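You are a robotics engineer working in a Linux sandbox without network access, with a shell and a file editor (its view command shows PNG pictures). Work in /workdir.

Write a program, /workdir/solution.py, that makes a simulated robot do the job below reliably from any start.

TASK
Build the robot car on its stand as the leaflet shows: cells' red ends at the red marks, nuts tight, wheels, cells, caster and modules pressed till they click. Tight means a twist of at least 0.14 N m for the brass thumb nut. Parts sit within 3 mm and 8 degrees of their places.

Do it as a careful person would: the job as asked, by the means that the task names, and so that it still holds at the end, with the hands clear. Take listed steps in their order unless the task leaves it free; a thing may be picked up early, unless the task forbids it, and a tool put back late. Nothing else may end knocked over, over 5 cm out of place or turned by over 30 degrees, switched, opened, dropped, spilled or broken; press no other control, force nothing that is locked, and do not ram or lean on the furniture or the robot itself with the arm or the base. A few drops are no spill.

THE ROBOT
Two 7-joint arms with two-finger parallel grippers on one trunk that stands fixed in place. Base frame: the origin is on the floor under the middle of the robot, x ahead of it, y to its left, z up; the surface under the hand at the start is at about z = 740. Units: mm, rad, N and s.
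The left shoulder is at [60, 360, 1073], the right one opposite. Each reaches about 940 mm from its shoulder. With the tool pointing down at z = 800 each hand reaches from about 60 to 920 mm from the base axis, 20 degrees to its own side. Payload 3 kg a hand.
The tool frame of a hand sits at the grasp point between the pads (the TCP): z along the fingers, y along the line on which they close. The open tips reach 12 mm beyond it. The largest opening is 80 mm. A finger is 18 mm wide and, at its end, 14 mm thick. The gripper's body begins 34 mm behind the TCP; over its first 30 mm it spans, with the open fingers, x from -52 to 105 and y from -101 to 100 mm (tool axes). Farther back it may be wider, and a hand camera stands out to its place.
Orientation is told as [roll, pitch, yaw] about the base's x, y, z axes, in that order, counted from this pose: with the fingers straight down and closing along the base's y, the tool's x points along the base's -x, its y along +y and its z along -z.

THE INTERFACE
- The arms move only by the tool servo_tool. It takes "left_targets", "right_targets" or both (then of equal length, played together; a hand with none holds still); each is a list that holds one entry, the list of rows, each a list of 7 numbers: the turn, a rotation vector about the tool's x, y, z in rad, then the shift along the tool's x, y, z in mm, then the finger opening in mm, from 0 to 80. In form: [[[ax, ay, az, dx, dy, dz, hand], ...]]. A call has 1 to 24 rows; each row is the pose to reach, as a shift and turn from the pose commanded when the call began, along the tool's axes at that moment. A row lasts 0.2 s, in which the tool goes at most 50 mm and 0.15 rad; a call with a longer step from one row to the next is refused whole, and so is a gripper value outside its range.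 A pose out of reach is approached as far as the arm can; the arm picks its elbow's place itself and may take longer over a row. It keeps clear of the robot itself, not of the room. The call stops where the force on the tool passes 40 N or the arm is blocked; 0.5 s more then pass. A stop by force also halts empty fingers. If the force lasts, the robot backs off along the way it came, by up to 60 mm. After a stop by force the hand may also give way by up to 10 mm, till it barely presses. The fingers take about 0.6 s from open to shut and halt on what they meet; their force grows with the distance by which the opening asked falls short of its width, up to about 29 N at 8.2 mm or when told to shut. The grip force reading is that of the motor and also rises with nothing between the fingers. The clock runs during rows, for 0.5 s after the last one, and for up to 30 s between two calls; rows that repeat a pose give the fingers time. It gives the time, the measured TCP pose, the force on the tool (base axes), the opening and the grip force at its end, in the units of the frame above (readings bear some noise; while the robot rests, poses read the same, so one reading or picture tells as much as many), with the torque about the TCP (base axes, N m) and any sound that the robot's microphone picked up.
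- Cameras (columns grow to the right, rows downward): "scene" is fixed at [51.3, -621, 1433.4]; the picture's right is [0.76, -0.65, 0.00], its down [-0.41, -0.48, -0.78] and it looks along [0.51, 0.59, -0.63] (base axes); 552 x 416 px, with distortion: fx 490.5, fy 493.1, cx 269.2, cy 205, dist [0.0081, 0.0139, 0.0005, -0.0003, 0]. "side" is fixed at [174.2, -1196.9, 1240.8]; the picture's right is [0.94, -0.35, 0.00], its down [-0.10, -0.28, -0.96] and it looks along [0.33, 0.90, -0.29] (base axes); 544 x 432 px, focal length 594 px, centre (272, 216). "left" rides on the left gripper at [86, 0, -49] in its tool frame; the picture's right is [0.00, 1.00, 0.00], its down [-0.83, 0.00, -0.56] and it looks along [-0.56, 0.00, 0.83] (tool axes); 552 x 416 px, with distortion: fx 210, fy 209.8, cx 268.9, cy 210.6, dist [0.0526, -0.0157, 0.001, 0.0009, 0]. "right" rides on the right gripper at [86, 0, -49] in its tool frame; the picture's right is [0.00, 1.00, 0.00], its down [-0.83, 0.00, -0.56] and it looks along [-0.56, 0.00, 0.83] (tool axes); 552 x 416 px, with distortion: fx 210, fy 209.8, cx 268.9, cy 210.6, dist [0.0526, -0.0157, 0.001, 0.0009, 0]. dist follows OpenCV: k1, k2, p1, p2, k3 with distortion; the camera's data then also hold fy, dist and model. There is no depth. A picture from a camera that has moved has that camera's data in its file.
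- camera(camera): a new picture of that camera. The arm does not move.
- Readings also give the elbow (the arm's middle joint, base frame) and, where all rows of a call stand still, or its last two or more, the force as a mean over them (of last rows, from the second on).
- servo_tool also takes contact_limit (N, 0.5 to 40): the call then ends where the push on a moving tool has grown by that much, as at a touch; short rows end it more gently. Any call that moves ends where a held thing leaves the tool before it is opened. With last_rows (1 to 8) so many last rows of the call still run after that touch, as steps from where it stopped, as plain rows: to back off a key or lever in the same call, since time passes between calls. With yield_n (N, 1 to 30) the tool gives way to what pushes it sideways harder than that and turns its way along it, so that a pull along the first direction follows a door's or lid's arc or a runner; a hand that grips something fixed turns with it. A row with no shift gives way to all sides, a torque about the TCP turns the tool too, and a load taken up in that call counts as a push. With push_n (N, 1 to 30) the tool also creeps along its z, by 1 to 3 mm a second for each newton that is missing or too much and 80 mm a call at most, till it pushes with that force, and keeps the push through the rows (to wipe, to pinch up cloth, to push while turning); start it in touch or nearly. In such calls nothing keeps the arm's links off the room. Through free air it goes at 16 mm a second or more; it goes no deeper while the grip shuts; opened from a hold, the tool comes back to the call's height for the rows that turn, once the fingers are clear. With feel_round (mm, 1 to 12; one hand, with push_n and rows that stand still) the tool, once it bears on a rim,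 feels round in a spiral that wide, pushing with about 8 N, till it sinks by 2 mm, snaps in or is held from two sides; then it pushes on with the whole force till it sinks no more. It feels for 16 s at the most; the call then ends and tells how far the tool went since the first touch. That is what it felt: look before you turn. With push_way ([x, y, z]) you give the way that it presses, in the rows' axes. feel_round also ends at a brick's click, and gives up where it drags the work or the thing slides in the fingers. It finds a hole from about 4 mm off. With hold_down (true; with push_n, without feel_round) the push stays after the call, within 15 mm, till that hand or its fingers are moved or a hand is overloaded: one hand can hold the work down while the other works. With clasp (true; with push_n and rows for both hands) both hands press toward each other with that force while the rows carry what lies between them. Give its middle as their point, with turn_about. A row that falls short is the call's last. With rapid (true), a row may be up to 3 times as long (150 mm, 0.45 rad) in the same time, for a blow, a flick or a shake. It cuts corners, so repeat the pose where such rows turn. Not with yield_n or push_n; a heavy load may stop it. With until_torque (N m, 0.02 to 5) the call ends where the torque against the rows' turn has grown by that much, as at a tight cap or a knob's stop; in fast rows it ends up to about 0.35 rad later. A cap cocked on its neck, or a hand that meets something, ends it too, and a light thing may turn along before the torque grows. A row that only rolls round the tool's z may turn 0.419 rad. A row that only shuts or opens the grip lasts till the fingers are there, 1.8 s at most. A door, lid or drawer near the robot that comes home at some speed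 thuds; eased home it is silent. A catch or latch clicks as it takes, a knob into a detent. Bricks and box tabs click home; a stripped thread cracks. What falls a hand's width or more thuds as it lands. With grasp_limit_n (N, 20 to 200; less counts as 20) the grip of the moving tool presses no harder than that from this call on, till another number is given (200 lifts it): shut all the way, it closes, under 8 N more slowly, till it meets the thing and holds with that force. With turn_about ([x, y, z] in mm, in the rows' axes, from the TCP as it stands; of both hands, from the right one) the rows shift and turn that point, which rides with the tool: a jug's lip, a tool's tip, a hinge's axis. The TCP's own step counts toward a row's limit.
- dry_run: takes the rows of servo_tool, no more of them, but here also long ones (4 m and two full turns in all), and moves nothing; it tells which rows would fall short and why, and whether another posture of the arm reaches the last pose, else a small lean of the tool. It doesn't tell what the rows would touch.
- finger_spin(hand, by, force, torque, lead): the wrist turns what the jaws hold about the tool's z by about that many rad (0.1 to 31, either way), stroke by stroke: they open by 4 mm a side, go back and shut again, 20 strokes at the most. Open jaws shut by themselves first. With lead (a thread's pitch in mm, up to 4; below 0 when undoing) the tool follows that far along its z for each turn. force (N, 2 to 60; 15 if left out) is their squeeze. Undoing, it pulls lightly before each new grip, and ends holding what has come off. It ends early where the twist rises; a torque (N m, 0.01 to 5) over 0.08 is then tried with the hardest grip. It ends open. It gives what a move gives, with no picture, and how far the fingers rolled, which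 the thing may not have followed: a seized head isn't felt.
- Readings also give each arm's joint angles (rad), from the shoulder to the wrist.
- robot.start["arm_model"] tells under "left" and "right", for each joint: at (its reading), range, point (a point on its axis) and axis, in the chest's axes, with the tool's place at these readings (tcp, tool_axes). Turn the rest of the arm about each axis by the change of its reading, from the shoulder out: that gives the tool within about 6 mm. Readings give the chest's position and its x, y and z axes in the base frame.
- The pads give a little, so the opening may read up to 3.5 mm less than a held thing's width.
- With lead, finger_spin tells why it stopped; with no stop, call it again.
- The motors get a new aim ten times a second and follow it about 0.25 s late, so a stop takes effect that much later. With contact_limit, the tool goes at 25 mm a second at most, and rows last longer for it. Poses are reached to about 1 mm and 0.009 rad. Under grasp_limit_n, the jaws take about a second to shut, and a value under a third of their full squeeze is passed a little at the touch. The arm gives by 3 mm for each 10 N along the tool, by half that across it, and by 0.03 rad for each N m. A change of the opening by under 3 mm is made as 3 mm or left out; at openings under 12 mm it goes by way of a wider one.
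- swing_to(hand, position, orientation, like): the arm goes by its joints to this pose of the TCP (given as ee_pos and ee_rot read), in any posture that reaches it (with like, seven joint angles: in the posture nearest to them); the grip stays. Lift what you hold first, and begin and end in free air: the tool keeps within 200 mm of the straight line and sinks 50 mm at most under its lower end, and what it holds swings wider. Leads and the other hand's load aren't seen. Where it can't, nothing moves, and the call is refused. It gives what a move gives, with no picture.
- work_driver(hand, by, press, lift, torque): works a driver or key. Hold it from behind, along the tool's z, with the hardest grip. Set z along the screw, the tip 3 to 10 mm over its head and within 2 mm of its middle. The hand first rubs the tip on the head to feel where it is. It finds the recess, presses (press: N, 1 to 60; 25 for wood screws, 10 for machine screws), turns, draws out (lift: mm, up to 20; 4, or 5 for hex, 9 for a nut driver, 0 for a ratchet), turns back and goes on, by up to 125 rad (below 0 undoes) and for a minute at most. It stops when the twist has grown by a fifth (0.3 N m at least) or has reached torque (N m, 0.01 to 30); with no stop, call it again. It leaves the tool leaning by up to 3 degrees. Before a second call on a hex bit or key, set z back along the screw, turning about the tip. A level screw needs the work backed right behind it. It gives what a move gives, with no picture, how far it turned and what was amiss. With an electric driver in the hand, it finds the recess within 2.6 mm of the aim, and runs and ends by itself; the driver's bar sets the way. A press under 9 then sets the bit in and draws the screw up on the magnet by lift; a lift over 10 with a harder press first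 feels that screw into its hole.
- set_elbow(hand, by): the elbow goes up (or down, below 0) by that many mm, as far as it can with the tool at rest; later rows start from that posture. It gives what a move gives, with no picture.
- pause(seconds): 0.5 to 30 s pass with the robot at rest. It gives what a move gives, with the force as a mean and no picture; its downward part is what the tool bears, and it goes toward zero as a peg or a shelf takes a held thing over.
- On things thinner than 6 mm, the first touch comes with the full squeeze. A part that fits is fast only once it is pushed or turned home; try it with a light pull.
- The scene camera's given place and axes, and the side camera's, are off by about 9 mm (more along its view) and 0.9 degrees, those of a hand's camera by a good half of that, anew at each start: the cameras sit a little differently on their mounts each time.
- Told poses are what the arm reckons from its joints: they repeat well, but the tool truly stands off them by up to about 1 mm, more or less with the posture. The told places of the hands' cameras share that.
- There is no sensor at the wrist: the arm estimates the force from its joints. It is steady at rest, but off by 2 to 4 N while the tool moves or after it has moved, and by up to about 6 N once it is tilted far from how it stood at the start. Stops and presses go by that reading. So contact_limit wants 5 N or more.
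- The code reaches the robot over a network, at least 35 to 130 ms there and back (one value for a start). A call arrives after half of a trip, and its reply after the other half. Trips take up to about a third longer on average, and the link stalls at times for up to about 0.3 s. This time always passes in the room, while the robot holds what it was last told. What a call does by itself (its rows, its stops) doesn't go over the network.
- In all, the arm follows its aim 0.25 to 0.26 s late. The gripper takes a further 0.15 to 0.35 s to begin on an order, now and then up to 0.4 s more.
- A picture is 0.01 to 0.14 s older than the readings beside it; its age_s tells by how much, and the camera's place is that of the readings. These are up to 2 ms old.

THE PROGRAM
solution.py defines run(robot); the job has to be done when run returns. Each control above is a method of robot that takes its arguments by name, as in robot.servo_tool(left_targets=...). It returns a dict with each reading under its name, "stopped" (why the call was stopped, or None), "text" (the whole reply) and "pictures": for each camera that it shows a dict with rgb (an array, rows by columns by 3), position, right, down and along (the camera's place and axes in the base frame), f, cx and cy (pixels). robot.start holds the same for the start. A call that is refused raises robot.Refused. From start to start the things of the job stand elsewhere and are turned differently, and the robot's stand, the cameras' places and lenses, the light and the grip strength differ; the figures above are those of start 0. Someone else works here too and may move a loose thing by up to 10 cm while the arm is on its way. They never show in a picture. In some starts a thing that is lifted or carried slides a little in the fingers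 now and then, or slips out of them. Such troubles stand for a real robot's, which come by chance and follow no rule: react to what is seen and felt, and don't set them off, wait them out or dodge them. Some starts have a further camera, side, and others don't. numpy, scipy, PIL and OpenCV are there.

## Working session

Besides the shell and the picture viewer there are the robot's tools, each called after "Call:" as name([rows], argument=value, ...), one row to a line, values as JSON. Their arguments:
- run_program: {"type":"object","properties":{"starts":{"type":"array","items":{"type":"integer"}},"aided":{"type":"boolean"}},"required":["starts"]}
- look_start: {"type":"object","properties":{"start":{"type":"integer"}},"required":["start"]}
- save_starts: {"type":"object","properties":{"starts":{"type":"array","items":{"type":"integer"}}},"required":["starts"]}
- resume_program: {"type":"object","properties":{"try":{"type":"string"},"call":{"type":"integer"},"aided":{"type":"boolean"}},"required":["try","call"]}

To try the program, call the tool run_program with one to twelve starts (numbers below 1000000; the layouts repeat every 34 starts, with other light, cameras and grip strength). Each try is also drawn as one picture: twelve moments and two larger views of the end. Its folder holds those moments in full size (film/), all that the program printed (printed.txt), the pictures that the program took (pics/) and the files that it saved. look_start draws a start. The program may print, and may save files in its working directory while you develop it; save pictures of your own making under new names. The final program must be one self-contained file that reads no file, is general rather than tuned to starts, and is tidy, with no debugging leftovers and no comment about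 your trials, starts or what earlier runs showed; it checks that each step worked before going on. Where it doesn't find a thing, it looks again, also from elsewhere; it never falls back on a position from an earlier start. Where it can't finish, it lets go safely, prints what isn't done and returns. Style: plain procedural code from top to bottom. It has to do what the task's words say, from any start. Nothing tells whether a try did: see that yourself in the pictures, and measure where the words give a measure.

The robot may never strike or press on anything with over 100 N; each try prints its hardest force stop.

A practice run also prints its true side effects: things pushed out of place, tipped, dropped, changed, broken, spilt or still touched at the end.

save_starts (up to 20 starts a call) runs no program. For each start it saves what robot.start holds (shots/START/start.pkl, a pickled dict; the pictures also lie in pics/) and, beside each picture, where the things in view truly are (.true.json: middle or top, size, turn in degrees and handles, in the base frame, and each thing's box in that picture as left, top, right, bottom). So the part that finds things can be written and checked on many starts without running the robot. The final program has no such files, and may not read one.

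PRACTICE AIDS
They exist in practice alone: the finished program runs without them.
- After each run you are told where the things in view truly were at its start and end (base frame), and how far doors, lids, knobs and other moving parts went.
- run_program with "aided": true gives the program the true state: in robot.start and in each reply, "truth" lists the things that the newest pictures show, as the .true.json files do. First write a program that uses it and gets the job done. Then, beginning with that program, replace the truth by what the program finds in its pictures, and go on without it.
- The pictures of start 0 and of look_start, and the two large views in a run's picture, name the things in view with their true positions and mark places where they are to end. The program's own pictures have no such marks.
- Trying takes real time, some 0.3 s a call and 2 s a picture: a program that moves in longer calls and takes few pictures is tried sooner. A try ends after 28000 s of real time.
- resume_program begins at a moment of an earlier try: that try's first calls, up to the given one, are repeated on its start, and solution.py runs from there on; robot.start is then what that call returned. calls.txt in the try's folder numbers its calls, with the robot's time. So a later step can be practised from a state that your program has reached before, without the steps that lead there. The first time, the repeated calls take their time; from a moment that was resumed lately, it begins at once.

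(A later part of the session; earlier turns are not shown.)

```bash
cd /workdir; cat src/i_job.py
```

```text
# ---------------------------------------------------------------- taking and putting down

def has_room(world, arm, tool, opening, cloud):
    """Whether the hand can stand in a pose without touching anything."""
    return min(hand_gap(world, tool, opening, cloud), table_gaps(tool[None], opening)[0]) > 0 and wrist_reach(arm, tool[None])[0] < LONGEST + 1


def take_aim(world, thing, plan):
    """Brings the open hand over a part and measures where that lies. Gives the pose in which to grip it."""
    arm, kind = plan["arm"], thing["kind"]
    set_fingers(world, arm, plan["width"] + 24)
    swing(world, arm, plan["above"])
    views = two_views(world, arm, middle_at(thing))
    if not spot_again(world, thing, views, 25 + 0.6 * radius_of(kind)):
        show(views, thing, [])
        raise Setback("it is not where it was")
    lean = 3 if kind in ASKEW else 0.4
    thing["pose"], agreement = refine(world, thing, views, (2, 2, 0.6, lean, lean, 4))
    thing["pose"] = same_twin(kind, thing["pose"], plan["pose"])
    log("found", agreement, inverse(plan["pose"]) @ thing["pose"])
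    if gap_between(kind, thing["pose"], plan["pose"]) > 8 or not has_room(world, arm, thing["pose"] @ plan["grip"], plan["opening"], cloud_without(world, thing)):
        show(views, thing, [])
        raise Setback("it lies otherwise than thought")
    arm["order"] = plan["opening"]
    glide(world, arm, shift(z=22) @ thing["pose"] @ plan["grip"])
    views.append(look(world, arm))
    if not is_there(world, thing, views[-1]):
        show(views, thing, [])
        raise Setback("it has been moved")
    before = thing["pose"]
    thing["pose"], agreement = refine(world, thing, views, (1, 1, 0.4, lean, lean, 2), (1.2, 1, 1))
    thing["pose"] = same_twin(kind, thing["pose"], plan["pose"])
    log("hover", agreement, inverse(before) @ thing["pose"])
    show(views, thing, neighbours(world, thing))
    return thing["pose"] @ plan["grip"]


def pick(world, thing, plan):
    arm, kind = plan["arm"], thing["kind"]
    goal = take_aim(world, thing, plan)
    glide(world, arm, shift(z=16) @ goal)
    reply = glide(world, arm, goal, pace=4, contact_limit=7)
    log("down", bool(reply["stopped"]), inverse(goal) @ arm["tool"], arm["force"])
    if (arm["tool"] - goal)[2, 3] > 2:
        raise Setback("the fingers met something")
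    off = inverse(arm["tool"]) @ goal
    set_fingers(world, arm, 0)
    log("shut", arm["opening"], plan["width"], inverse(goal) @ arm["tool"], arm["force"])
    if not plan["width"] - 3.5 < arm["opening"] < (plan["opening"] - 2 if plan["askew"] else plan["width"] + 1.5):
        set_fingers(world, arm, plan["opening"])
        raise Setback("the fingers did not take it as planned")
    gripped = frame(off[:3, 3] * (1, 0, 1), turn_of(off) * (0, 1, 0)) @ inverse(plan["grip"])
    thing.update({"state": "held", "in hand": gripped, "gripped": gripped, "width": plan["width"], "taken at": arm["tool"]})
    arm["load"] = thing
    lift(world, arm, 4, pace=4)
    view = look(world, arm)
    thing["first seen"], thing["first agreement"] = in_hand(arm, view, gripped)
    log("first", thing["first agreement"], rel(kind, thing["first seen"], gripped))
    show_load([view], arm)
    glide(world, arm, shift(z=RISE) @ goal, pace=15)


def let_go(world, arm, opening):
    thing, arm["load"] = arm["load"], None
    thing.update(pose=arm["tool"] @ thing["in hand"], state="loose")
    set_fingers(world, arm, opening)


def lay_down(world, arm, goal, opening):
    """Lowers the held part till it rests, lets it go and sees how it came to lie."""
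    thing = arm["load"]
    glide(world, arm, shift(z=14) @ goal)
    reply = glide(world, arm, shift(z=-0.3) @ goal, pace=1.5, contact_limit=5)
    log("set", bool(reply["stopped"]), (arm["tool"] - goal)[:3, 3], arm["force"])
    let_go(world, arm, opening)
    lift(world, arm, 20, pace=8)
    glide(world, arm, shift(z=RISE) @ goal)
    thing["pose"] = before = settled(world, thing["kind"], thing["pose"])
    views = [look(world, arm)]
    spot_again(world, thing, views, 40)
    log("rests", inverse(before) @ same_twin(thing["kind"], thing["pose"], before))
    show(views, thing, [])


def set_down(world, thing, plan):
    """Takes the held part to its free spot."""
    arm = plan["arm"]
    swing(world, arm, plan["over"])
    if not plan["askew"]:
        views = [look(world, arm)]
        locate_load(arm, views[0])
        show_load(views, arm)
    goal = plan["goal"] @ inverse(thing["in hand"])
    if not has_room(world, arm, goal, plan["opening"], cloud_without(world, thing)):
        goal = plan["goal"] @ plan["grip"]
    thing.setdefault("spots", []).append(goal[:2, 3])
    lay_down(world, arm, goal, plan["opening"])


def recover(world, plan):
    """After a setback: lifts the hand clear, and puts what it holds back where it came from."""
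    arm = plan["arm"]
    height = TABLE + 85 - arm["tool"][2, 3] + 45 * (length((arm["tool"] - world["car"]["pose"])[:2, 3]) < 130)
    if height > 5:
        glide(world, arm, shift(z=height) @ arm["tool"], pace=5, contact_limit=15)
    if arm["load"]:
        swing(world, arm, plan["above"])
        lay_down(world, arm, arm["load"]["taken at"], plan["opening"])


# ---------------------------------------------------------------- fitting

def push(world, arm, way, force, aside=np.zeros(3), **options):
    turn = arm["tool"][:3, :3]
    return play(world, arm, [[0, 0, 0, *(aside @ turn), arm["order"]]] * 7, push_n=force, push_way=(way @ turn).tolist(), **options)


def press(world, arm, way, clicks, goal):
    """Pushes straight, harder by steps, till a further click is heard; then eases off."""
    start = arm["tool"][:3, 3]
    for force in (5, 9, 13, 17, 21, 25, 30):
        if world["clicks"] > clicks:
            break
        drift = start - arm["tool"][:3, 3]
        reply = push(world, arm, way, force, drift - way * (drift @ way))
        log("  press", force, reply["stopped"], (arm["tool"] - goal)[:3, 3], arm["force"], arm["opening"])
    push(world, arm, way, 1)
    log("  eased", (arm["tool"] - goal)[:3, 3], arm["force"])


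def line_up(world, thing, step, plan, views):
    """Holds a part just short of its seat. Gives the hand's pose with the part at home."""
    arm, host, way = plan["arm"], step["host"], step["way"]
    for back in (5, 2):
        goal = host["pose"] @ plan["seat"] @ inverse(thing["in hand"])
        if not has_room(world, arm, frame(-way * (step["short"] + 0.5)) @ goal, plan["width"] + 2, cloud_without(world, thing)):
            raise Setback("it has slid in the fingers")
        near = frame(-way * (step["depth"] + back)) @ goal
        if back == 2:
            settle(world, arm, near)
            log("aim", inverse(near) @ arm["tool"], arm["force"])
            return goal
        if way[2] == 0 and arm["tool"][2, 3] > near[2, 3] + 35:
            glide(world, arm, shift(z=35) @ near)
        glide(world, arm, near, pace=20)
        view = look(world, arm)
        locate_load(arm, view)
        locate_host(world, host, views + [view] * (thing["kind"] != "deck"))
        show(views + [view], host, neighbours(world, host))
        show_load([view], arm)


def slide_in(world, step, arm, goal):
    """Moves the held part into its seat till it bears, feeling round if it lands on the rim. Tells whether it has entered."""
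    way, clicks = step["way"], world["clicks"]
    rim = max(step["depth"] - 2, step["short"] + 1.5) if step["kind"] != "deck" else 2
    reply = glide(world, arm, frame(-way * step["short"]) @ goal, pace=1.5, contact_limit=6)
    log("in", bool(reply["stopped"]), (arm["tool"] - goal)[:3, 3], arm["force"])
    if (goal - arm["tool"])[:3, 3] @ way > rim and world["clicks"] == clicks:
        reply = push(world, arm, way, 10, feel_round=3)
        log("feel", reply["stopped"], reply["text"].split("chest axes")[-1][60:], (arm["tool"] - goal)[:3, 3], arm["force"])
    return (goal - arm["tool"])[:3, 3] @ way <= rim or world["clicks"] > clicks


def nut_grip(nut, closing, lean):
    """A tool pose on a nut, with the grasp point on its axis."""
    tool = hand_pose(nut[:3, 3], closing, Z, lean)
    return shift(*(nut - tool)[:2, 3], nut[2, 3] + GRIPS["nut"][3][0][1] - lowest_tip(tool, Z, 20)) @ tool


def turn_by_strokes(world, arm, turn):
    """Turns a nut with the hand leaning, for a stud that the upright hand can't reach."""
    yaws = np.arange(70, -71, -5)
    tools = np.array([frame(arm["tool"][:3, 3]) @ spin(Z, yaw) @ frame(turn=arm["tool"][:3, :3]) for yaw in yaws])
    reached = solve_joints(arm, tools, np.tile(arm["joints"], (len(tools), 1)))[1] & (wrist_reach(arm, tools) < LONGEST - 4)
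    if reached.sum() < 5:
        raise Setback("there is no room to turn it")
    first, last = tools[reached][[0, -1]]
    stroke = np.radians(np.ptp(yaws[reached]))
    log("strokes", np.degrees(stroke))
    for k in range(int(turn / stroke) + 1):
        sunk = [shift(z=-min(PITCH * count * stroke / (2 * np.pi), THREAD * turn / 39)) for count in (k, k + 1)]
        glide(world, arm, sunk[0] @ first)
        set_fingers(world, arm, 0)
        reply = glide(world, arm, sunk[1] @ last)
        log("  stroke", k, (arm["tool"] - sunk[1] @ last)[:3, 3], arm["force"], np.array(reply[arm["side"] + "_moment"]) * 10, arm["opening"])
        set_fingers(world, arm, GRIPS["nut"][1] + 8)
    glide(world, arm, sunk[1] @ tools[reached][reached.sum() // 2])


def screw_down(world, arm, thing):
    """Turns a nut that sits on its stud till the twist tells that it is tight."""
    tools = [nut_grip(thing["pose"], arm["tool"][:3, 1] * (1, 1, 0) / length(arm["tool"][:2, 1]), lean) for lean in (0, 20, -20)]
    reach = wrist_reach(arm, np.array(tools))
    upright = reach[0] < LONGEST
    settle(world, arm, tools[0 if upright else reach.argmin()])
    for attempt in range(5):
        if upright:
            reply = order(world, "finger_spin", hand=arm["side"], by=31, force=15, torque=0.16, lead=PITCH)
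            log("spin", reply["stopped"], [k for k in reply if "_" not in k], reply["text"].split("chest axes")[-1][60:], (arm["tool"] - tools[0])[:3, 3])
            if not reply["stopped"]:
                continue
        else:
            turn_by_strokes(world, arm, 4 if attempt else 42)
        reply = order(world, "finger_spin", hand=arm["side"], by=1 if upright else 0.3, force=30, torque=0.2)
        log("tighten", reply["stopped"], reply["text"].split("chest axes")[-1][60:], (arm["tool"] - tools[0])[:3, 3])
        if "twist" in (reply["stopped"] or ""):
            return True
    return False


def press_with_tips(world, arm, thing, clicks):
    """Presses a part that lies loose in its seat down with the shut fingertips."""
    points = cloud_of([thing])[1:]
    top = points[points[:, 2] > points[:, 2].max() - 1]
    tool = hand_pose(np.r_[top[:, :2].mean(0), top[:, 2].max() + 8.9], Y * np.sign(arm["tool"][1, 1]), Z, 0)
    glide(world, arm, shift(z=25) @ tool)
    set_fingers(world, arm, 0)
    reply = glide(world, arm, tool, pace=2, contact_limit=6)
    log("touch", bool(reply["stopped"]), (arm["tool"] - tool)[:3, 3], arm["force"])
    press(world, arm, -Z, clicks, tool)
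    glide(world, arm, shift(z=25) @ tool, pace=8)


def sits_home(world, arm, thing, step):
    """Looks whether a part sits in its seat. Its pose is set to what is seen if it does not."""
    kind = thing["kind"]
    set_fingers(world, arm, 80)
    views = two_views(world, arm, seat_of(step)[:3, 3])
    locate_host(world, step["host"], views)
    thing["pose"] = seat = seat_of(step)
    pose, agreement = refine(world, thing, views, (2, 2, 3, 3, 3, 3), (2, 1.5, 1.2, 1, 1))
    log("check", agreement, inverse(seat) @ same_twin(kind, pose, seat))
    show(views, thing, neighbours(world, thing))
    return gap_between(kind, pose, seat) < 3


def put_in(world, thing, step, plan, views):
    """Takes the held part to its seat and makes it fast there."""
    arm, kind, way, clicks = plan["arm"], thing["kind"], step["way"], world["clicks"]
    swing(world, arm, plan["over"])
    if kind != "deck":
        views = two_views(world, arm, seat_of(step)[:3, 3])
        locate_load(arm, views[0])
        locate_host(world, step["host"], views)
    for _ in range(3):
        goal = line_up(world, thing, step, plan, views)
        if slide_in(world, step, arm, goal):
            if kind in ("cell", "motor", "deck", "nut"):
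                break
            press(world, arm, way, clicks, goal)
            if world["clicks"] > clicks:
                break
        glide(world, arm, frame(-way * (step["depth"] + 5)) @ goal, pace=3, contact_limit=15)
    else:
        raise Setback("it would not go in")
    let_go(world, arm, plan["width"] + (8 if kind == "nut" else 4))
    fast = screw_down(world, arm, thing) if kind == "nut" else True
    if way[2] == 0:
        glide(world, arm, frame(-way * 12) @ arm["tool"], pace=8)
    lift(world, arm, 25, pace=8)
    thing.update(pose=seat_of(step), state="fitted")
    if kind == "cell":
        for _ in range(2):
            if world["clicks"] == clicks:
                press_with_tips(world, arm, thing, clicks)
        fast = world["clicks"] > clicks
    lift(world, arm, 35)
    home = sits_home(world, arm, thing, step)
    log("RESULT", step["name"], "fast", fast, "clicks", world["clicks"] - clicks, "home", home)


# ---------------------------------------------------------------- the job

def move_part(world, thing, plan, step=None):
    """Carries a plan out. Tells whether it went through."""
    log_plan(step, plan)
    try:
        views = []
        if "seat" in plan and thing["kind"] == "deck":
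            set_fingers(world, plan["arm"], 80)
            swing(world, plan["arm"], plan["over"])
            views = two_views(world, plan["arm"], seat_of(step)[:3, 3])
            locate_host(world, step["host"], views)
        pick(world, thing, plan)
        if "seat" in plan:
            put_in(world, thing, step, plan, views)
        else:
            set_down(world, thing, plan)
        return True
    except Setback as setback:
        log("SETBACK", setback)
        recover(world, plan)
        return False


def fetch(world, thing):
    """Moves a part to a free spot, if that can be done."""
    for _ in range(4):
        if thing["state"] == "lost":
            hunt(world, thing["kind"], thing)
        plan = plan_fetch(world, thing)
        if plan is None or move_part(world, thing, plan):
            return plan is not None
    return False


def make_room(world, thing):
    """Moves the nearest neighbour of a part out of the way."""
    near = cKDTree(cloud_of([thing])[1:])
    others = [(near.query(cloud_of([other])[1::5])[0].min(), other) for other in world["things"] if other["state"] == "loose" and other is not thing]
    return any(gap < 90 and fetch(world, other) for gap, other in sorted(others, key=lambda pair: pair[0]))


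def do_step(world, step):
    """Fits one part, with all that has to be done for it first. Gives that part."""
    for _ in range(14):
        try:
            for other in in_the_way(world, step):
                fetch(world, other)
            thing = next_part(world, step)
            if thing is None or thing["state"] == "lost":
                hunt(world, step["kind"], thing)
                continue
            if thing["kind"] == "motor":
                thing["home"] = seat_of(step)
            plan = plan_move(world, thing, step)
            if plan is None and not make_room(world, thing):
                log("NO PLAN")
                return None
            if plan and move_part(world, thing, plan, step) and thing["state"] == "fitted":
                return thing
        except Setback as setback:
            log("SETBACK outer", setback)
            if any(arm["load"] for arm in world["arms"].values()):
                return None
    return None


def begin(robot):
    world = {"robot": robot, "arms": {side: arm_from(robot.start, side) for side in ("left", "right")}, "things": [], "done": {}, "clicks": 0}
    note(world, robot.start)
    survey(world, 0)
    world["done"]["chassis"] = world["car"]
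    return world


def run(robot):
    world = begin(robot)
    if len(world["done"]) == 1:
        checkpoint(world, {"name": "prepare"})
        for thing in shut_in_later(world, leaflet_steps()):
            fetch(world, thing)
    for step in leaflet_steps():
        if step["name"] in world["done"] or step["host"] not in world["done"]:
            continue
        checkpoint(world, step)
        step["host"] = world["done"][step["host"]]
        thing = do_step(world, step)
        if thing:
            world["done"][step["name"]] = thing
    checkpoint(world, {"name": "end"})
    for arm in world["arms"].values():
        swing(world, arm, arm["parked"])
    print("not done:", [step["name"] for step in leaflet_steps() if step["name"] not in world["done"]])
```

```bash
cd /workdir; cat src/a_geom.py src/b_models.py src/b_steps.py
```

```text
import functools
import itertools

import cv2
import numpy as np
from scipy.linalg import block_diag
from scipy.spatial import ConvexHull, cKDTree
from scipy.spatial.transform import Rotation

TABLE = 740.0
X, Y, Z = np.eye(3)


# ---------------------------------------------------------------- poses

def frame(place=(0, 0, 0), turn=(0, 0, 0)):
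    """A 4 x 4 pose from a place and a rotation (matrix or rotation vector)."""
    pose = np.eye(4)
    pose[:3, :3] = turn if np.ndim(turn) == 2 else cv2.Rodrigues(np.array(turn, float))[0]
    pose[:3, 3] = place
    return pose


def shift(x=0.0, y=0.0, z=0.0):
    return frame((x, y, z))


def spin(axis, degrees):
    return frame(turn=np.radians(degrees) * np.asarray(axis, float))


def inverse(pose):
    return np.linalg.inv(pose)


def carry(pose, points):
    return np.asarray(points) @ pose[:3, :3].T + pose[:3, 3]


def turn_of(pose):
    return Rotation.from_matrix(pose[:3, :3]).as_rotvec()


def heading(vector):
    return float(np.degrees(np.arctan2(vector[1], vector[0])))


def length(vector):
    return float(np.linalg.norm(vector))


def cross_matrix(v):
    return np.array([[0, -v[2], v[1]], [v[2], 0, -v[0]], [-v[1], v[0], 0.0]])


def adjoint(pose):
    """Maps a small move (shift, turn) from a pose's own axes to its parent's."""
    turn = pose[:3, :3]
    return np.block([[turn, cross_matrix(pose[:3, 3]) @ turn], [np.zeros((3, 3)), turn]])


# ---------------------------------------------------------------- convex solids

def solid(normals, reach, faces, low, high, colour):
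    normals = np.array(normals, float)
    size = np.linalg.norm(normals, axis=1)
    return {"normals": normals / size[:, None], "reach": np.array(reach) / size, "faces": np.array(faces),
            "corners": np.array(list(itertools.product(*zip(low, high))), float), "colour": colour}


def box(xs, ys, zs, colour, bevel=0.0, cuts=()):
    """A box. All edges may be bevelled; a cut (normal, depth) chamfers one edge."""
    low, high = np.sort([xs, ys, zs]).T
    normals = [X, Y, Z, -X, -Y, -Z]
    depths = [0.0] * 6
    if bevel:
        cuts = [(a + b, bevel) for a, b in itertools.combinations(normals, 2) if a @ b == 0]
    for normal, depth in cuts:
        normals.append(np.array(normal, float))
        depths.append(depth)
    reach = [np.maximum(n * low, n * high).sum() - d for n, d in zip(normals, depths)]
    return solid(normals, reach, range(len(normals)), low, high, colour)


def rounded(xs, ys, zs, radius, colour):
    """A box with all its edges rounded, so that only its outline shows."""
    low, high = np.sort([xs, ys, zs]).T
    normals = np.array([n for n in itertools.product((-1, -0.41, 0, 0.41, 1), repeat=3) if np.abs(n).max() == 1])
    reach = np.maximum(normals * (low + radius), normals * (high - radius)).sum(1) + radius * np.linalg.norm(normals, axis=1)
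    return solid(normals, reach, [0] * len(normals), low, high, colour)


def lathe(profile, colour, sides=20, smooth=False):
    """A convex body of revolution about z, from (radius, z) pairs going upward."""
    angles = np.arange(sides) * 2 * np.pi / sides
    fit = (2 + np.cos(np.pi / sides)) / 3
    normals, reach, faces = [-Z, Z], [-profile[0][1], profile[-1][1]], [0, 1]
    for k, ((r0, z0), (r1, z1)) in enumerate(zip(profile, profile[1:])):
        normals += [(np.cos(a) * (z1 - z0), np.sin(a) * (z1 - z0), (r0 - r1) * fit) for a in angles]
        reach += [(r0 * (z1 - z0) + z0 * (r0 - r1)) * fit] * sides
        faces += [2 if smooth else 2 + k] * sides
    r = max(radius for radius, _ in profile)
    return solid(normals, reach, faces, (-r, -r, profile[0][1]), (r, r, profile[-1][1]), colour)


def rod(radius, z0, z1, colour, sides=20):
    return lathe([(radius, z0), (radius, z1)], colour, sides)


def ball(radius, colour):
    angles = np.radians(np.linspace(-80, 80, 7))
    return lathe(list(zip(radius * 1.015 * np.cos(angles), radius * 1.015 * np.sin(angles))), colour, 14, True)


def placed(pose, body):
    normals = body["normals"] @ pose[:3, :3].T
    return dict(body, normals=normals, reach=body["reach"] + normals @ pose[:3, 3], corners=carry(pose, body["corners"]))


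def socket(x, y, half_x, half_y, wall, z0, z1, colour, chamfer):
    """Four walls round a pocket, chamfered on the inside."""
    walls = []
    for s in (1, -1):
        walls.append(box((x + s * half_x, x + s * (half_x + wall)), (y - half_y - wall, y + half_y + wall), (z0, z1),
                         colour, cuts=[((-s, 0, 1), chamfer)]))
        walls.append(box((x - half_x - wall, x + half_x + wall), (y + s * half_y, y + s * (half_y + wall)), (z0, z1),
                         colour, cuts=[((0, -s, 1), chamfer)]))
    return walls


def hull(points, colour):
    planes = np.unique(ConvexHull(points).equations.round(4), axis=0)
    return dict(solid(planes[:, :3], -planes[:, 3], range(len(planes)), (0, 0, 0), (0, 0, 0), colour), corners=np.array(points, float))


def depth_in(body, points):
    """How far points lie outside a solid; below 0 inside."""
    return (np.inner(body["normals"], points).T - body["reach"]).T.max(0)


def within(points, corners, margin):
    """The points that lie in the box round some corners."""
    for k, (low, high) in enumerate(zip(corners.min(0) - margin, corners.max(0) + margin)):
        points = points[(points[:, k] > low) & (points[:, k] < high)]
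    return points


def skin(model, spacing):
    """Points all over the surface of a model."""
    points = []
    for body in model:
        low, high = body["corners"].min(0), body["corners"].max(0)
        grid = np.stack(np.meshgrid(*[np.linspace(a, b, 2 + int((b - a) / spacing)) for a, b in zip(low, high)]), -1).reshape(-1, 3)
        middle = (low + high) / 2
        rays = grid[((grid == low) | (grid == high)).any(1)] - middle
        points.append(middle + rays / (rays @ body["normals"].T / (body["reach"] - body["normals"] @ middle)).max(1)[:, None])
    points = np.concatenate(points)
    buried = np.any([depth_in(body, points) < -0.3 for body in model], 0)
    return points[~buried]


# ---------------------------------------------------------------- the things
# A part's axes are the car's once it is fitted: x to the rear, y to the robot's left, z up.
# The car's origin lies on the chassis plate, midway between its studs. Colours are told against the table's.

BLACK, WHITE, SILVER, WOOD = (0.22, 0.24, 0.27), (1.1, 1.18, 1.28), (0.95, 1.02, 1.1), (1.0, 0.78, 0.52)
RED, ORANGE, YELLOW, BRASS = (0.95, 0.27, 0.29), (1.3, 0.68, 0.39), (1.15, 0.98, 0.3), (0.9, 0.73, 0.24)
GREEN, TEAL, PURPLE = (0.22, 0.48, 0.35), (0.27, 0.85, 0.86), (0.58, 0.4, 0.85)
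NAVY, BLUE, GREY = (0.3, 0.47, 1.15), (0.28, 0.54, 0.98), (0.6, 0.6, 0.6)
ALONG_X, ALONG_Y = spin(Y, 90), spin(X, -90)
PLATE, POST, DECK, PITCH, THREAD = 26.6, 22.9, 3.6, 0.8, 5.0


def chassis_model():
    model = [box((-107.7, 60.5), (-51.7, 51.7), (-2.4, 0), BLUE), placed(shift(-86.9), rod(9.7, -1, 0.03, BLACK, 24)),
             box((-29, 41.3), (-25.1, 25.1), (0, 0.3), BLACK), box((-29, 41.3), (-2.3, 2.3), (0, 9.75), BLACK)]
    model += socket(6.15, 0, 32.2, 22.2, 3, 0, 9.8, BLACK, 0.8)
    for s in (1, -1):
        model += [box((50 * s - 5.25, 50 * s + 5.25), (-19.7, 19.7), (0, POST), BLUE),
                  placed(shift(50 * s), lathe([(2.3, POST), (2.3, 38.8), (1.5, 40.3)], SILVER, 12, True)),
                  box((-107.7, -22.3), (51.7 * s, 49.6 * s), (0, 9.1), BLUE), box((29, 37), (51.7 * s, 49.15 * s), (0, 8.4), BLUE),
                  box((-21.8, -9.8), (11.2 * s, 13.8 * s), (0, 0.4), RED), box((-17.1, -14.5), (6.5 * s, 18.5 * s), (0, 0.41), RED),
                  box((-33.25, -29.1), (4.5 * s, 20.5 * s), (0, 9.65), RED)]
        for end, d in ((-22.3, 1), (46.7, -1)):
            legs = (end + 0.05 * d, end + 8.6 * d)
            model += [box((end, end + 2.55 * d), (26.85 * s, 51.7 * s), (0, 18.1), BLUE, cuts=[((d, 0, 1), 1.3)]),
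                      box(legs, (26.85 * s, 29.4 * s), (0, 18.1), BLUE, cuts=[((0, s, 1), 1.3)]),
                      box(legs, (51.7 * s, 49.15 * s), (0, 18.1), BLUE, cuts=[((0, -s, 1), 1.3)])]
        model += [box((-116.1, -109.6), (22.7 * s, 38.3 * s), (-PLATE, 1.5), WOOD), box((62.2, 68.8), (22.7 * s, 38.3 * s), (-PLATE, 1.5), WOOD),
                  box((-61.8, -34.3), (52.3 * s, 60.4 * s), (-PLATE, 1.5), WOOD), box((-109.5, 62.1), (22.7 * s, 37.9 * s), (-PLATE, -2.6), WOOD),
                  box((-60.5, -34.6), (60.4 * s, 85.9 * s), (-PLATE, 2 - PLATE), SILVER)]
    return model


def deck_model():
    model = [box((-108.5, 60.5), (-29, 29), (0, DECK), WHITE), box((-19.2, 38.4), (-52.2, 52.2), (0.01, DECK - 0.01), WHITE)]
    model += [placed(shift(x), rod(2.85, 1, DECK + 0.03, BLACK, 16)) for x in (-50, 50)]
    for end, d in ((-35.8, 1), (35, -1)):
        model.append(box((end, end + 2 * d), (-29, 29), (DECK, 7.6), WHITE))
        model += [box((end + 0.05 * d, end + 10.5 * d), (29 * s, 27 * s), (DECK, 7.6), WHITE) for s in (1, -1)]
    for x, y, half_x, half_y in ((-78.7, 0, 6.2, 11.7), (-99.3, 19.8, 6.2, 6.2), (-99.3, -19.8, 6.2, 6.2),
                                 (-3.3, 39.9, 9.15, 5.15), (-3.3, -39.9, 7.2, 7.2)):
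        model += socket(x, y, half_x, half_y, 2.05, DECK, 9, BLACK, 1.2)
    return model


def board_model():
    """The wooden board with the caster's cup, in the axes of the deck that lies on it."""
    cup = [rod(14.8, -12, 8, WOOD), rod(10, 0, 8.03, BLACK)]
    return [box((-123, 75), (-60, 149), (-18, -12), WOOD)] + [placed(shift(36, 112), body) for body in cup]


@functools.cache
def finger_models(opening):
    def slab(rows, colour):
        return hull([(s * x, opening / 2 + y, z) for x, ys, z in rows for y in ys for s in (1, -1)], colour)

    finger = [slab([(8.7, (0, 9.4), -5.45), (8.7, (0, 9.4), 9.3), (5.7, (0, 9.4), 12.3)], BLACK),
              slab([(8.9, (9.4, 14.05), -5.8), (8.9, (9.4, 14.05), 9.3), (5.9, (9.4, 14.05), 12.3)], WHITE),
              slab([(8.9, (7.95, 15.55), -5.8), (10.15, (17.7, 25.4), -22.75)], WHITE),
              box((-10.15, 10.15), (opening / 2 + 11.8, opening / 2 + 25.4), (-42, -22.8), WHITE)]
    return finger + [placed(spin(Z, 180), body) for body in finger]


MODELS = {
    "chassis": chassis_model(),
    "deck": deck_model(),
    "board": board_model(),
    "leaflet": [hull([(x, y, z) for x, z in ((0, 0), (150, 260), (170, 0)) for y in (-212, 212)], WHITE)],
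    "motor": [rounded((-4.3, 31.7), (-9.35, 9.35), (-11, 11), 2.3, YELLOW), rounded((-16.1, -3.5), (-8.9, 8.9), (-10.5, 10.5), 4.4, YELLOW),
              rounded((-26.8, -16.6), (-8, 8), (-10, 10), 3.7, SILVER), rounded((-31.7, -27.7), (-9.3, 9.3), (-11, 11), 1.6, BLACK),
              placed(shift(21) @ ALONG_Y, lathe([(2.55, 9), (2.55, 22), (1.55, 23.5)], WHITE, 12, True))],
    "wheel": [rod(28.85, 0, 19.2, BLACK, 30), rod(21.7, 18, 19.3, WHITE, 30), rod(19.9, 18, 19.35, GREY, 30), rod(5.7, 18, 19.6, RED)],
    "caster": [rod(13.9, 0, 2.9, WHITE, 24), lathe([(8.95, 2.9), (8.95, 15.6), (8, 16.6)], WHITE),
               lathe([(7.4, -12.5), (9.35, -10.5), (9.35, 0)], WHITE), placed(shift(z=-12), ball(6.7, SILVER))],
    "cell": [placed(ALONG_X, body) for body in (rod(8.9, -22.4, 32, TEAL), rod(8.9, -31.2, -22.4, RED), rod(3, -32.6, -31.2, SILVER, 12))],
    "nut": [rod(10.65, 3.8, 14, BRASS), rod(6.55, 0, 3.8, BRASS), rod(2.75, 13, 14.05, BLACK, 12)],
    "servo": [box((-6, 6), (-11.45, 11.45), (0, 22.7), NAVY, 0.4), box((-5.9, 5.9), (-15.5, 15.5), (16, 17.9), NAVY),
              rod(5.25, 22.7, 26.8, WHITE), box((-8.3, 8.3), (-10.5, 10.5), (26.9, 29), WHITE)]
             + socket(0, 0, 6.25, 8.4, 2.25, 26.8, 33.9, WHITE, 1.3),
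    "controller": [box((-33.3, 33.3), (-26.3, 26.3), (0, 4.1), BLACK), box((-33.3, 33.3), (-26.3, 26.3), (4.1, 6), GREEN),
                   box((20.1, 32.8), (-0.3, 11.8), (6, 13.5), SILVER, 0.5), placed(shift(27.1, -14.1), rod(2.7, 6, 12.5, NAVY, 12)),
                   placed(shift(-5.9) @ spin(Z, 45), box((-6, 6), (-6, 6), (6, 7.2), BLACK))]
                  + socket(-6, 22, 21.3, 2.25, 2.1, 6, 14.3, BLACK, 1.2) + socket(-6, -22, 13.3, 2.25, 2.1, 6, 14.3, BLACK, 1.2),
    "driver": [box((-24, 24), (-25.8, 25.8), (7.9, 9.4), RED), box((-21, 21), (20, 24), (0, 7.9), BLACK),
               box((-13, 13), (-24, -20), (0, 7.9), BLACK), box((-7.6, 12.1), (-10.1, 10.1), (9.4, 13.4), BLACK)]
              + [box((-7.65, 12.15), (y - 0.73, y + 0.73), (9.4, 25.3), BLACK) for y in np.linspace(-10.1, 10.1, 6)]
              + [box((-22.7, -14.6), (9.5 * s, 20.4 * s), (9.4, 18.5), BLUE, 0.5) for s in (1, -1)],
    "radio": [box((-8.8, 8.8), (-5, 5), (0, 7), BLACK), box((-9, 9), (-0.7, 0.7), (7, 32.8), PURPLE), box((-6.9, 6.9), (-3.15, 3.15), (9.3, 22.8), SILVER)],
    "buzzer": [box((-6.9, 6.9), (-6.9, 6.9), (0, 6.9), BLACK), lathe([(6.8, 6.9), (6.8, 18), (5.8, 18.95)], BLACK), rod(5.25, 18, 19.05, WHITE)],
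    "lamp": [box((-5.95, 5.95), (-5.95, 5.95), (0, 20.9), ORANGE, 0.4), placed(shift(-6.75, 0, 14.45), ball(4.55, WHITE))],
    "sonar": [box((-5.8, 5.8), (-7.9, 7.9), (0, 8), BLACK), box((3.6, 5.3), (-22.45, 22.45), (8, 28.9), BLUE)]
             + [placed(shift(0, y, 18.4) @ ALONG_X, rod(8, -8.3, 3.6, SILVER)) for y in (13, -13)],
}
SKINS = {kind: skin(model, 8 if kind in ("board", "leaflet") else 3) for kind, model in MODELS.items()}

# The colour that gives a kind away, and the ways it can rest: each with the turn after which it looks the same, and how odd it is.
LEVEL, OVER = np.eye(4), spin(X, 180)
KINDS = {
    "chassis": (BLUE, [(LEVEL, 360, 0)]),
    "deck": (WHITE, [(LEVEL, 360, 0)]),
    "motor": (YELLOW, [(LEVEL, 360, 0), (OVER, 360, 0), (spin(X, 90), 360, 0.1), (spin(Y, -15) @ spin(X, -90), 360, 0.15)]),
    "controller": (GREEN, [(LEVEL, 360, 0)]),
    "driver": (RED, [(LEVEL, 360, 0)]),
    "wheel": (BLACK, [(LEVEL, 1, 0), (OVER, 1, 0.25), (spin(X, 90), 360, 0.25)]),
    "cell": (TEAL, [(LEVEL, 360, 0)]),
    "sonar": (BLUE, [(spin(Y, -90), 360, 0), (spin(Y, 91.4), 360, 0.03), (LEVEL, 360, 0.05)]),
    "servo": (NAVY, [(spin(Y, 84.7), 360, 0), (LEVEL, 180, 0.05), (spin(X, 76), 360, 0.1), (OVER, 180, 0.1)]),
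    "lamp": (ORANGE, [(spin(X, 90), 360, 0), (spin(X, -90), 360, 0), (spin(Y, 90), 360, 0.03), (spin(Y, -70), 360, 0.08), (LEVEL, 360, 0.05)]),
    "radio": (PURPLE, [(spin(X, 96.7), 360, 0), (LEVEL, 180, 0.05)]),
    "nut": (BRASS, [(LEVEL, 1, 0), (OVER, 1, 0.1), (spin(X, 90), 360, 0.1)]),
    "buzzer": (BLACK, [(spin(X, 90), 360, 0), (LEVEL, 90, 0.05)]),
    "caster": (WHITE, [(spin(X, 90), 360, 0), (spin(X, 110), 360, 0), (spin(X, 66), 360, 0), (LEVEL, 1, 0), (OVER, 1, 0.1)]),
}
ROUND = {"caster": Z, "cell": X, "wheel": Z, "nut": Z}
ASKEW = ("cell", "caster")
UNMISTAKABLE = ("deck", "wheel", "controller")
SYMMETRY = {"servo": 180, "radio": 180, "buzzer": 90}


def same_twin(kind, pose, like):
    """Of the poses in which a part looks the same, the one nearest to another."""
    if kind in ROUND:
        turn = Rotation.from_matrix((inverse(pose) @ like)[:3, :3]).as_quat()
        return pose @ spin(ROUND[kind], np.degrees(2 * np.arctan2(turn[:3] @ ROUND[kind], turn[3])))
    return max((pose @ spin(Z, turn) for turn in range(0, 360, SYMMETRY.get(kind, 360))), key=lambda twin: (twin * like)[:3, :3].sum())


def gap_between(kind, pose, other):
    """The most that any point of a part moves from one pose to another."""
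    points = SKINS[kind][::5]
    return np.linalg.norm(carry(same_twin(kind, pose, other), points) - carry(other, points), axis=1).max()


def angle_between(kind, pose, other):
    return np.degrees(length(turn_of(same_twin(kind, pose, other) @ inverse(other))))


def tilt_between(kind, pose, other):
    """By how many degrees a part must be tipped to rest in one way instead of the other."""
    if kind in ROUND:
        return abs(np.diff(np.degrees(np.arccos(np.clip([pose[2, :3] @ ROUND[kind], other[2, :3] @ ROUND[kind]], -1, 1))))[0])
    turns = range(0, 360, SYMMETRY.get(kind, 360))
    return np.degrees(np.arccos(min(1, max(max(-1, (pose @ spin(Z, turn))[2, :3] @ other[2, :3]) for turn in turns))))


# ---------------------------------------------------------------- the leaflet

def leaflet_steps():
    """Each part with what it goes onto, its seat there, the way and depth it goes in, and how far short of home the hand lets go."""
    def step(name, kind, host, seat, depth, short=0.0, way=-Z, **more):
        return dict(more, name=name, kind=kind, host=host, seat=seat, depth=depth, short=short, way=way)

    return [
        step("caster", "caster", "chassis", shift(-86.9), 15, 1.0),
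        step("left cell", "cell", "chassis", shift(6.15, 12.5, 9.4), 9, 5.5),
        step("right cell", "cell", "chassis", shift(6.15, -12.5, 9.4), 9, 10.0, rolls=(10, 15, 20)),
        step("left motor", "motor", "chassis", shift(12.25, 39.25, 11.2), 18, 4.0),
        step("right motor", "motor", "chassis", shift(12.25, -39.25, 11.2) @ spin(X, 180), 18, 4.0),
        step("left wheel", "wheel", "left motor", shift(21, 15) @ ALONG_Y, 9, way=-Y, rolls=(0, 8, -8, 16, -16)),
        step("right wheel", "wheel", "right motor", shift(21, 15) @ ALONG_Y, 9, way=Y, rolls=(0, 8, -8, 16, -16)),
        step("deck", "deck", "chassis", shift(z=POST), 17.4),
        step("front nut", "nut", "deck", shift(-50, 0, DECK), 13.8),
        step("rear nut", "nut", "deck", shift(50, 0, DECK), 13.8),
        step("servo", "servo", "deck", shift(-78.7, 0, DECK), 5.4),
        step("controller", "controller", "deck", shift(-0.4, 0, DECK), 4),
        step("radio", "radio", "deck", shift(-3.3, 39.9, DECK), 5.4),
        step("buzzer", "buzzer", "deck", shift(-3.3, -39.9, DECK), 5.4),
        step("left lamp", "lamp", "deck", shift(-99.3, 19.8, DECK), 5.4),
        step("right lamp", "lamp", "deck", shift(-99.3, -19.8, DECK), 5.4),
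        step("driver", "driver", "controller", shift(-6, 0, 6), 8.3),
        step("sonar", "sonar", "servo", shift(z=29), 4.9),
    ]
```

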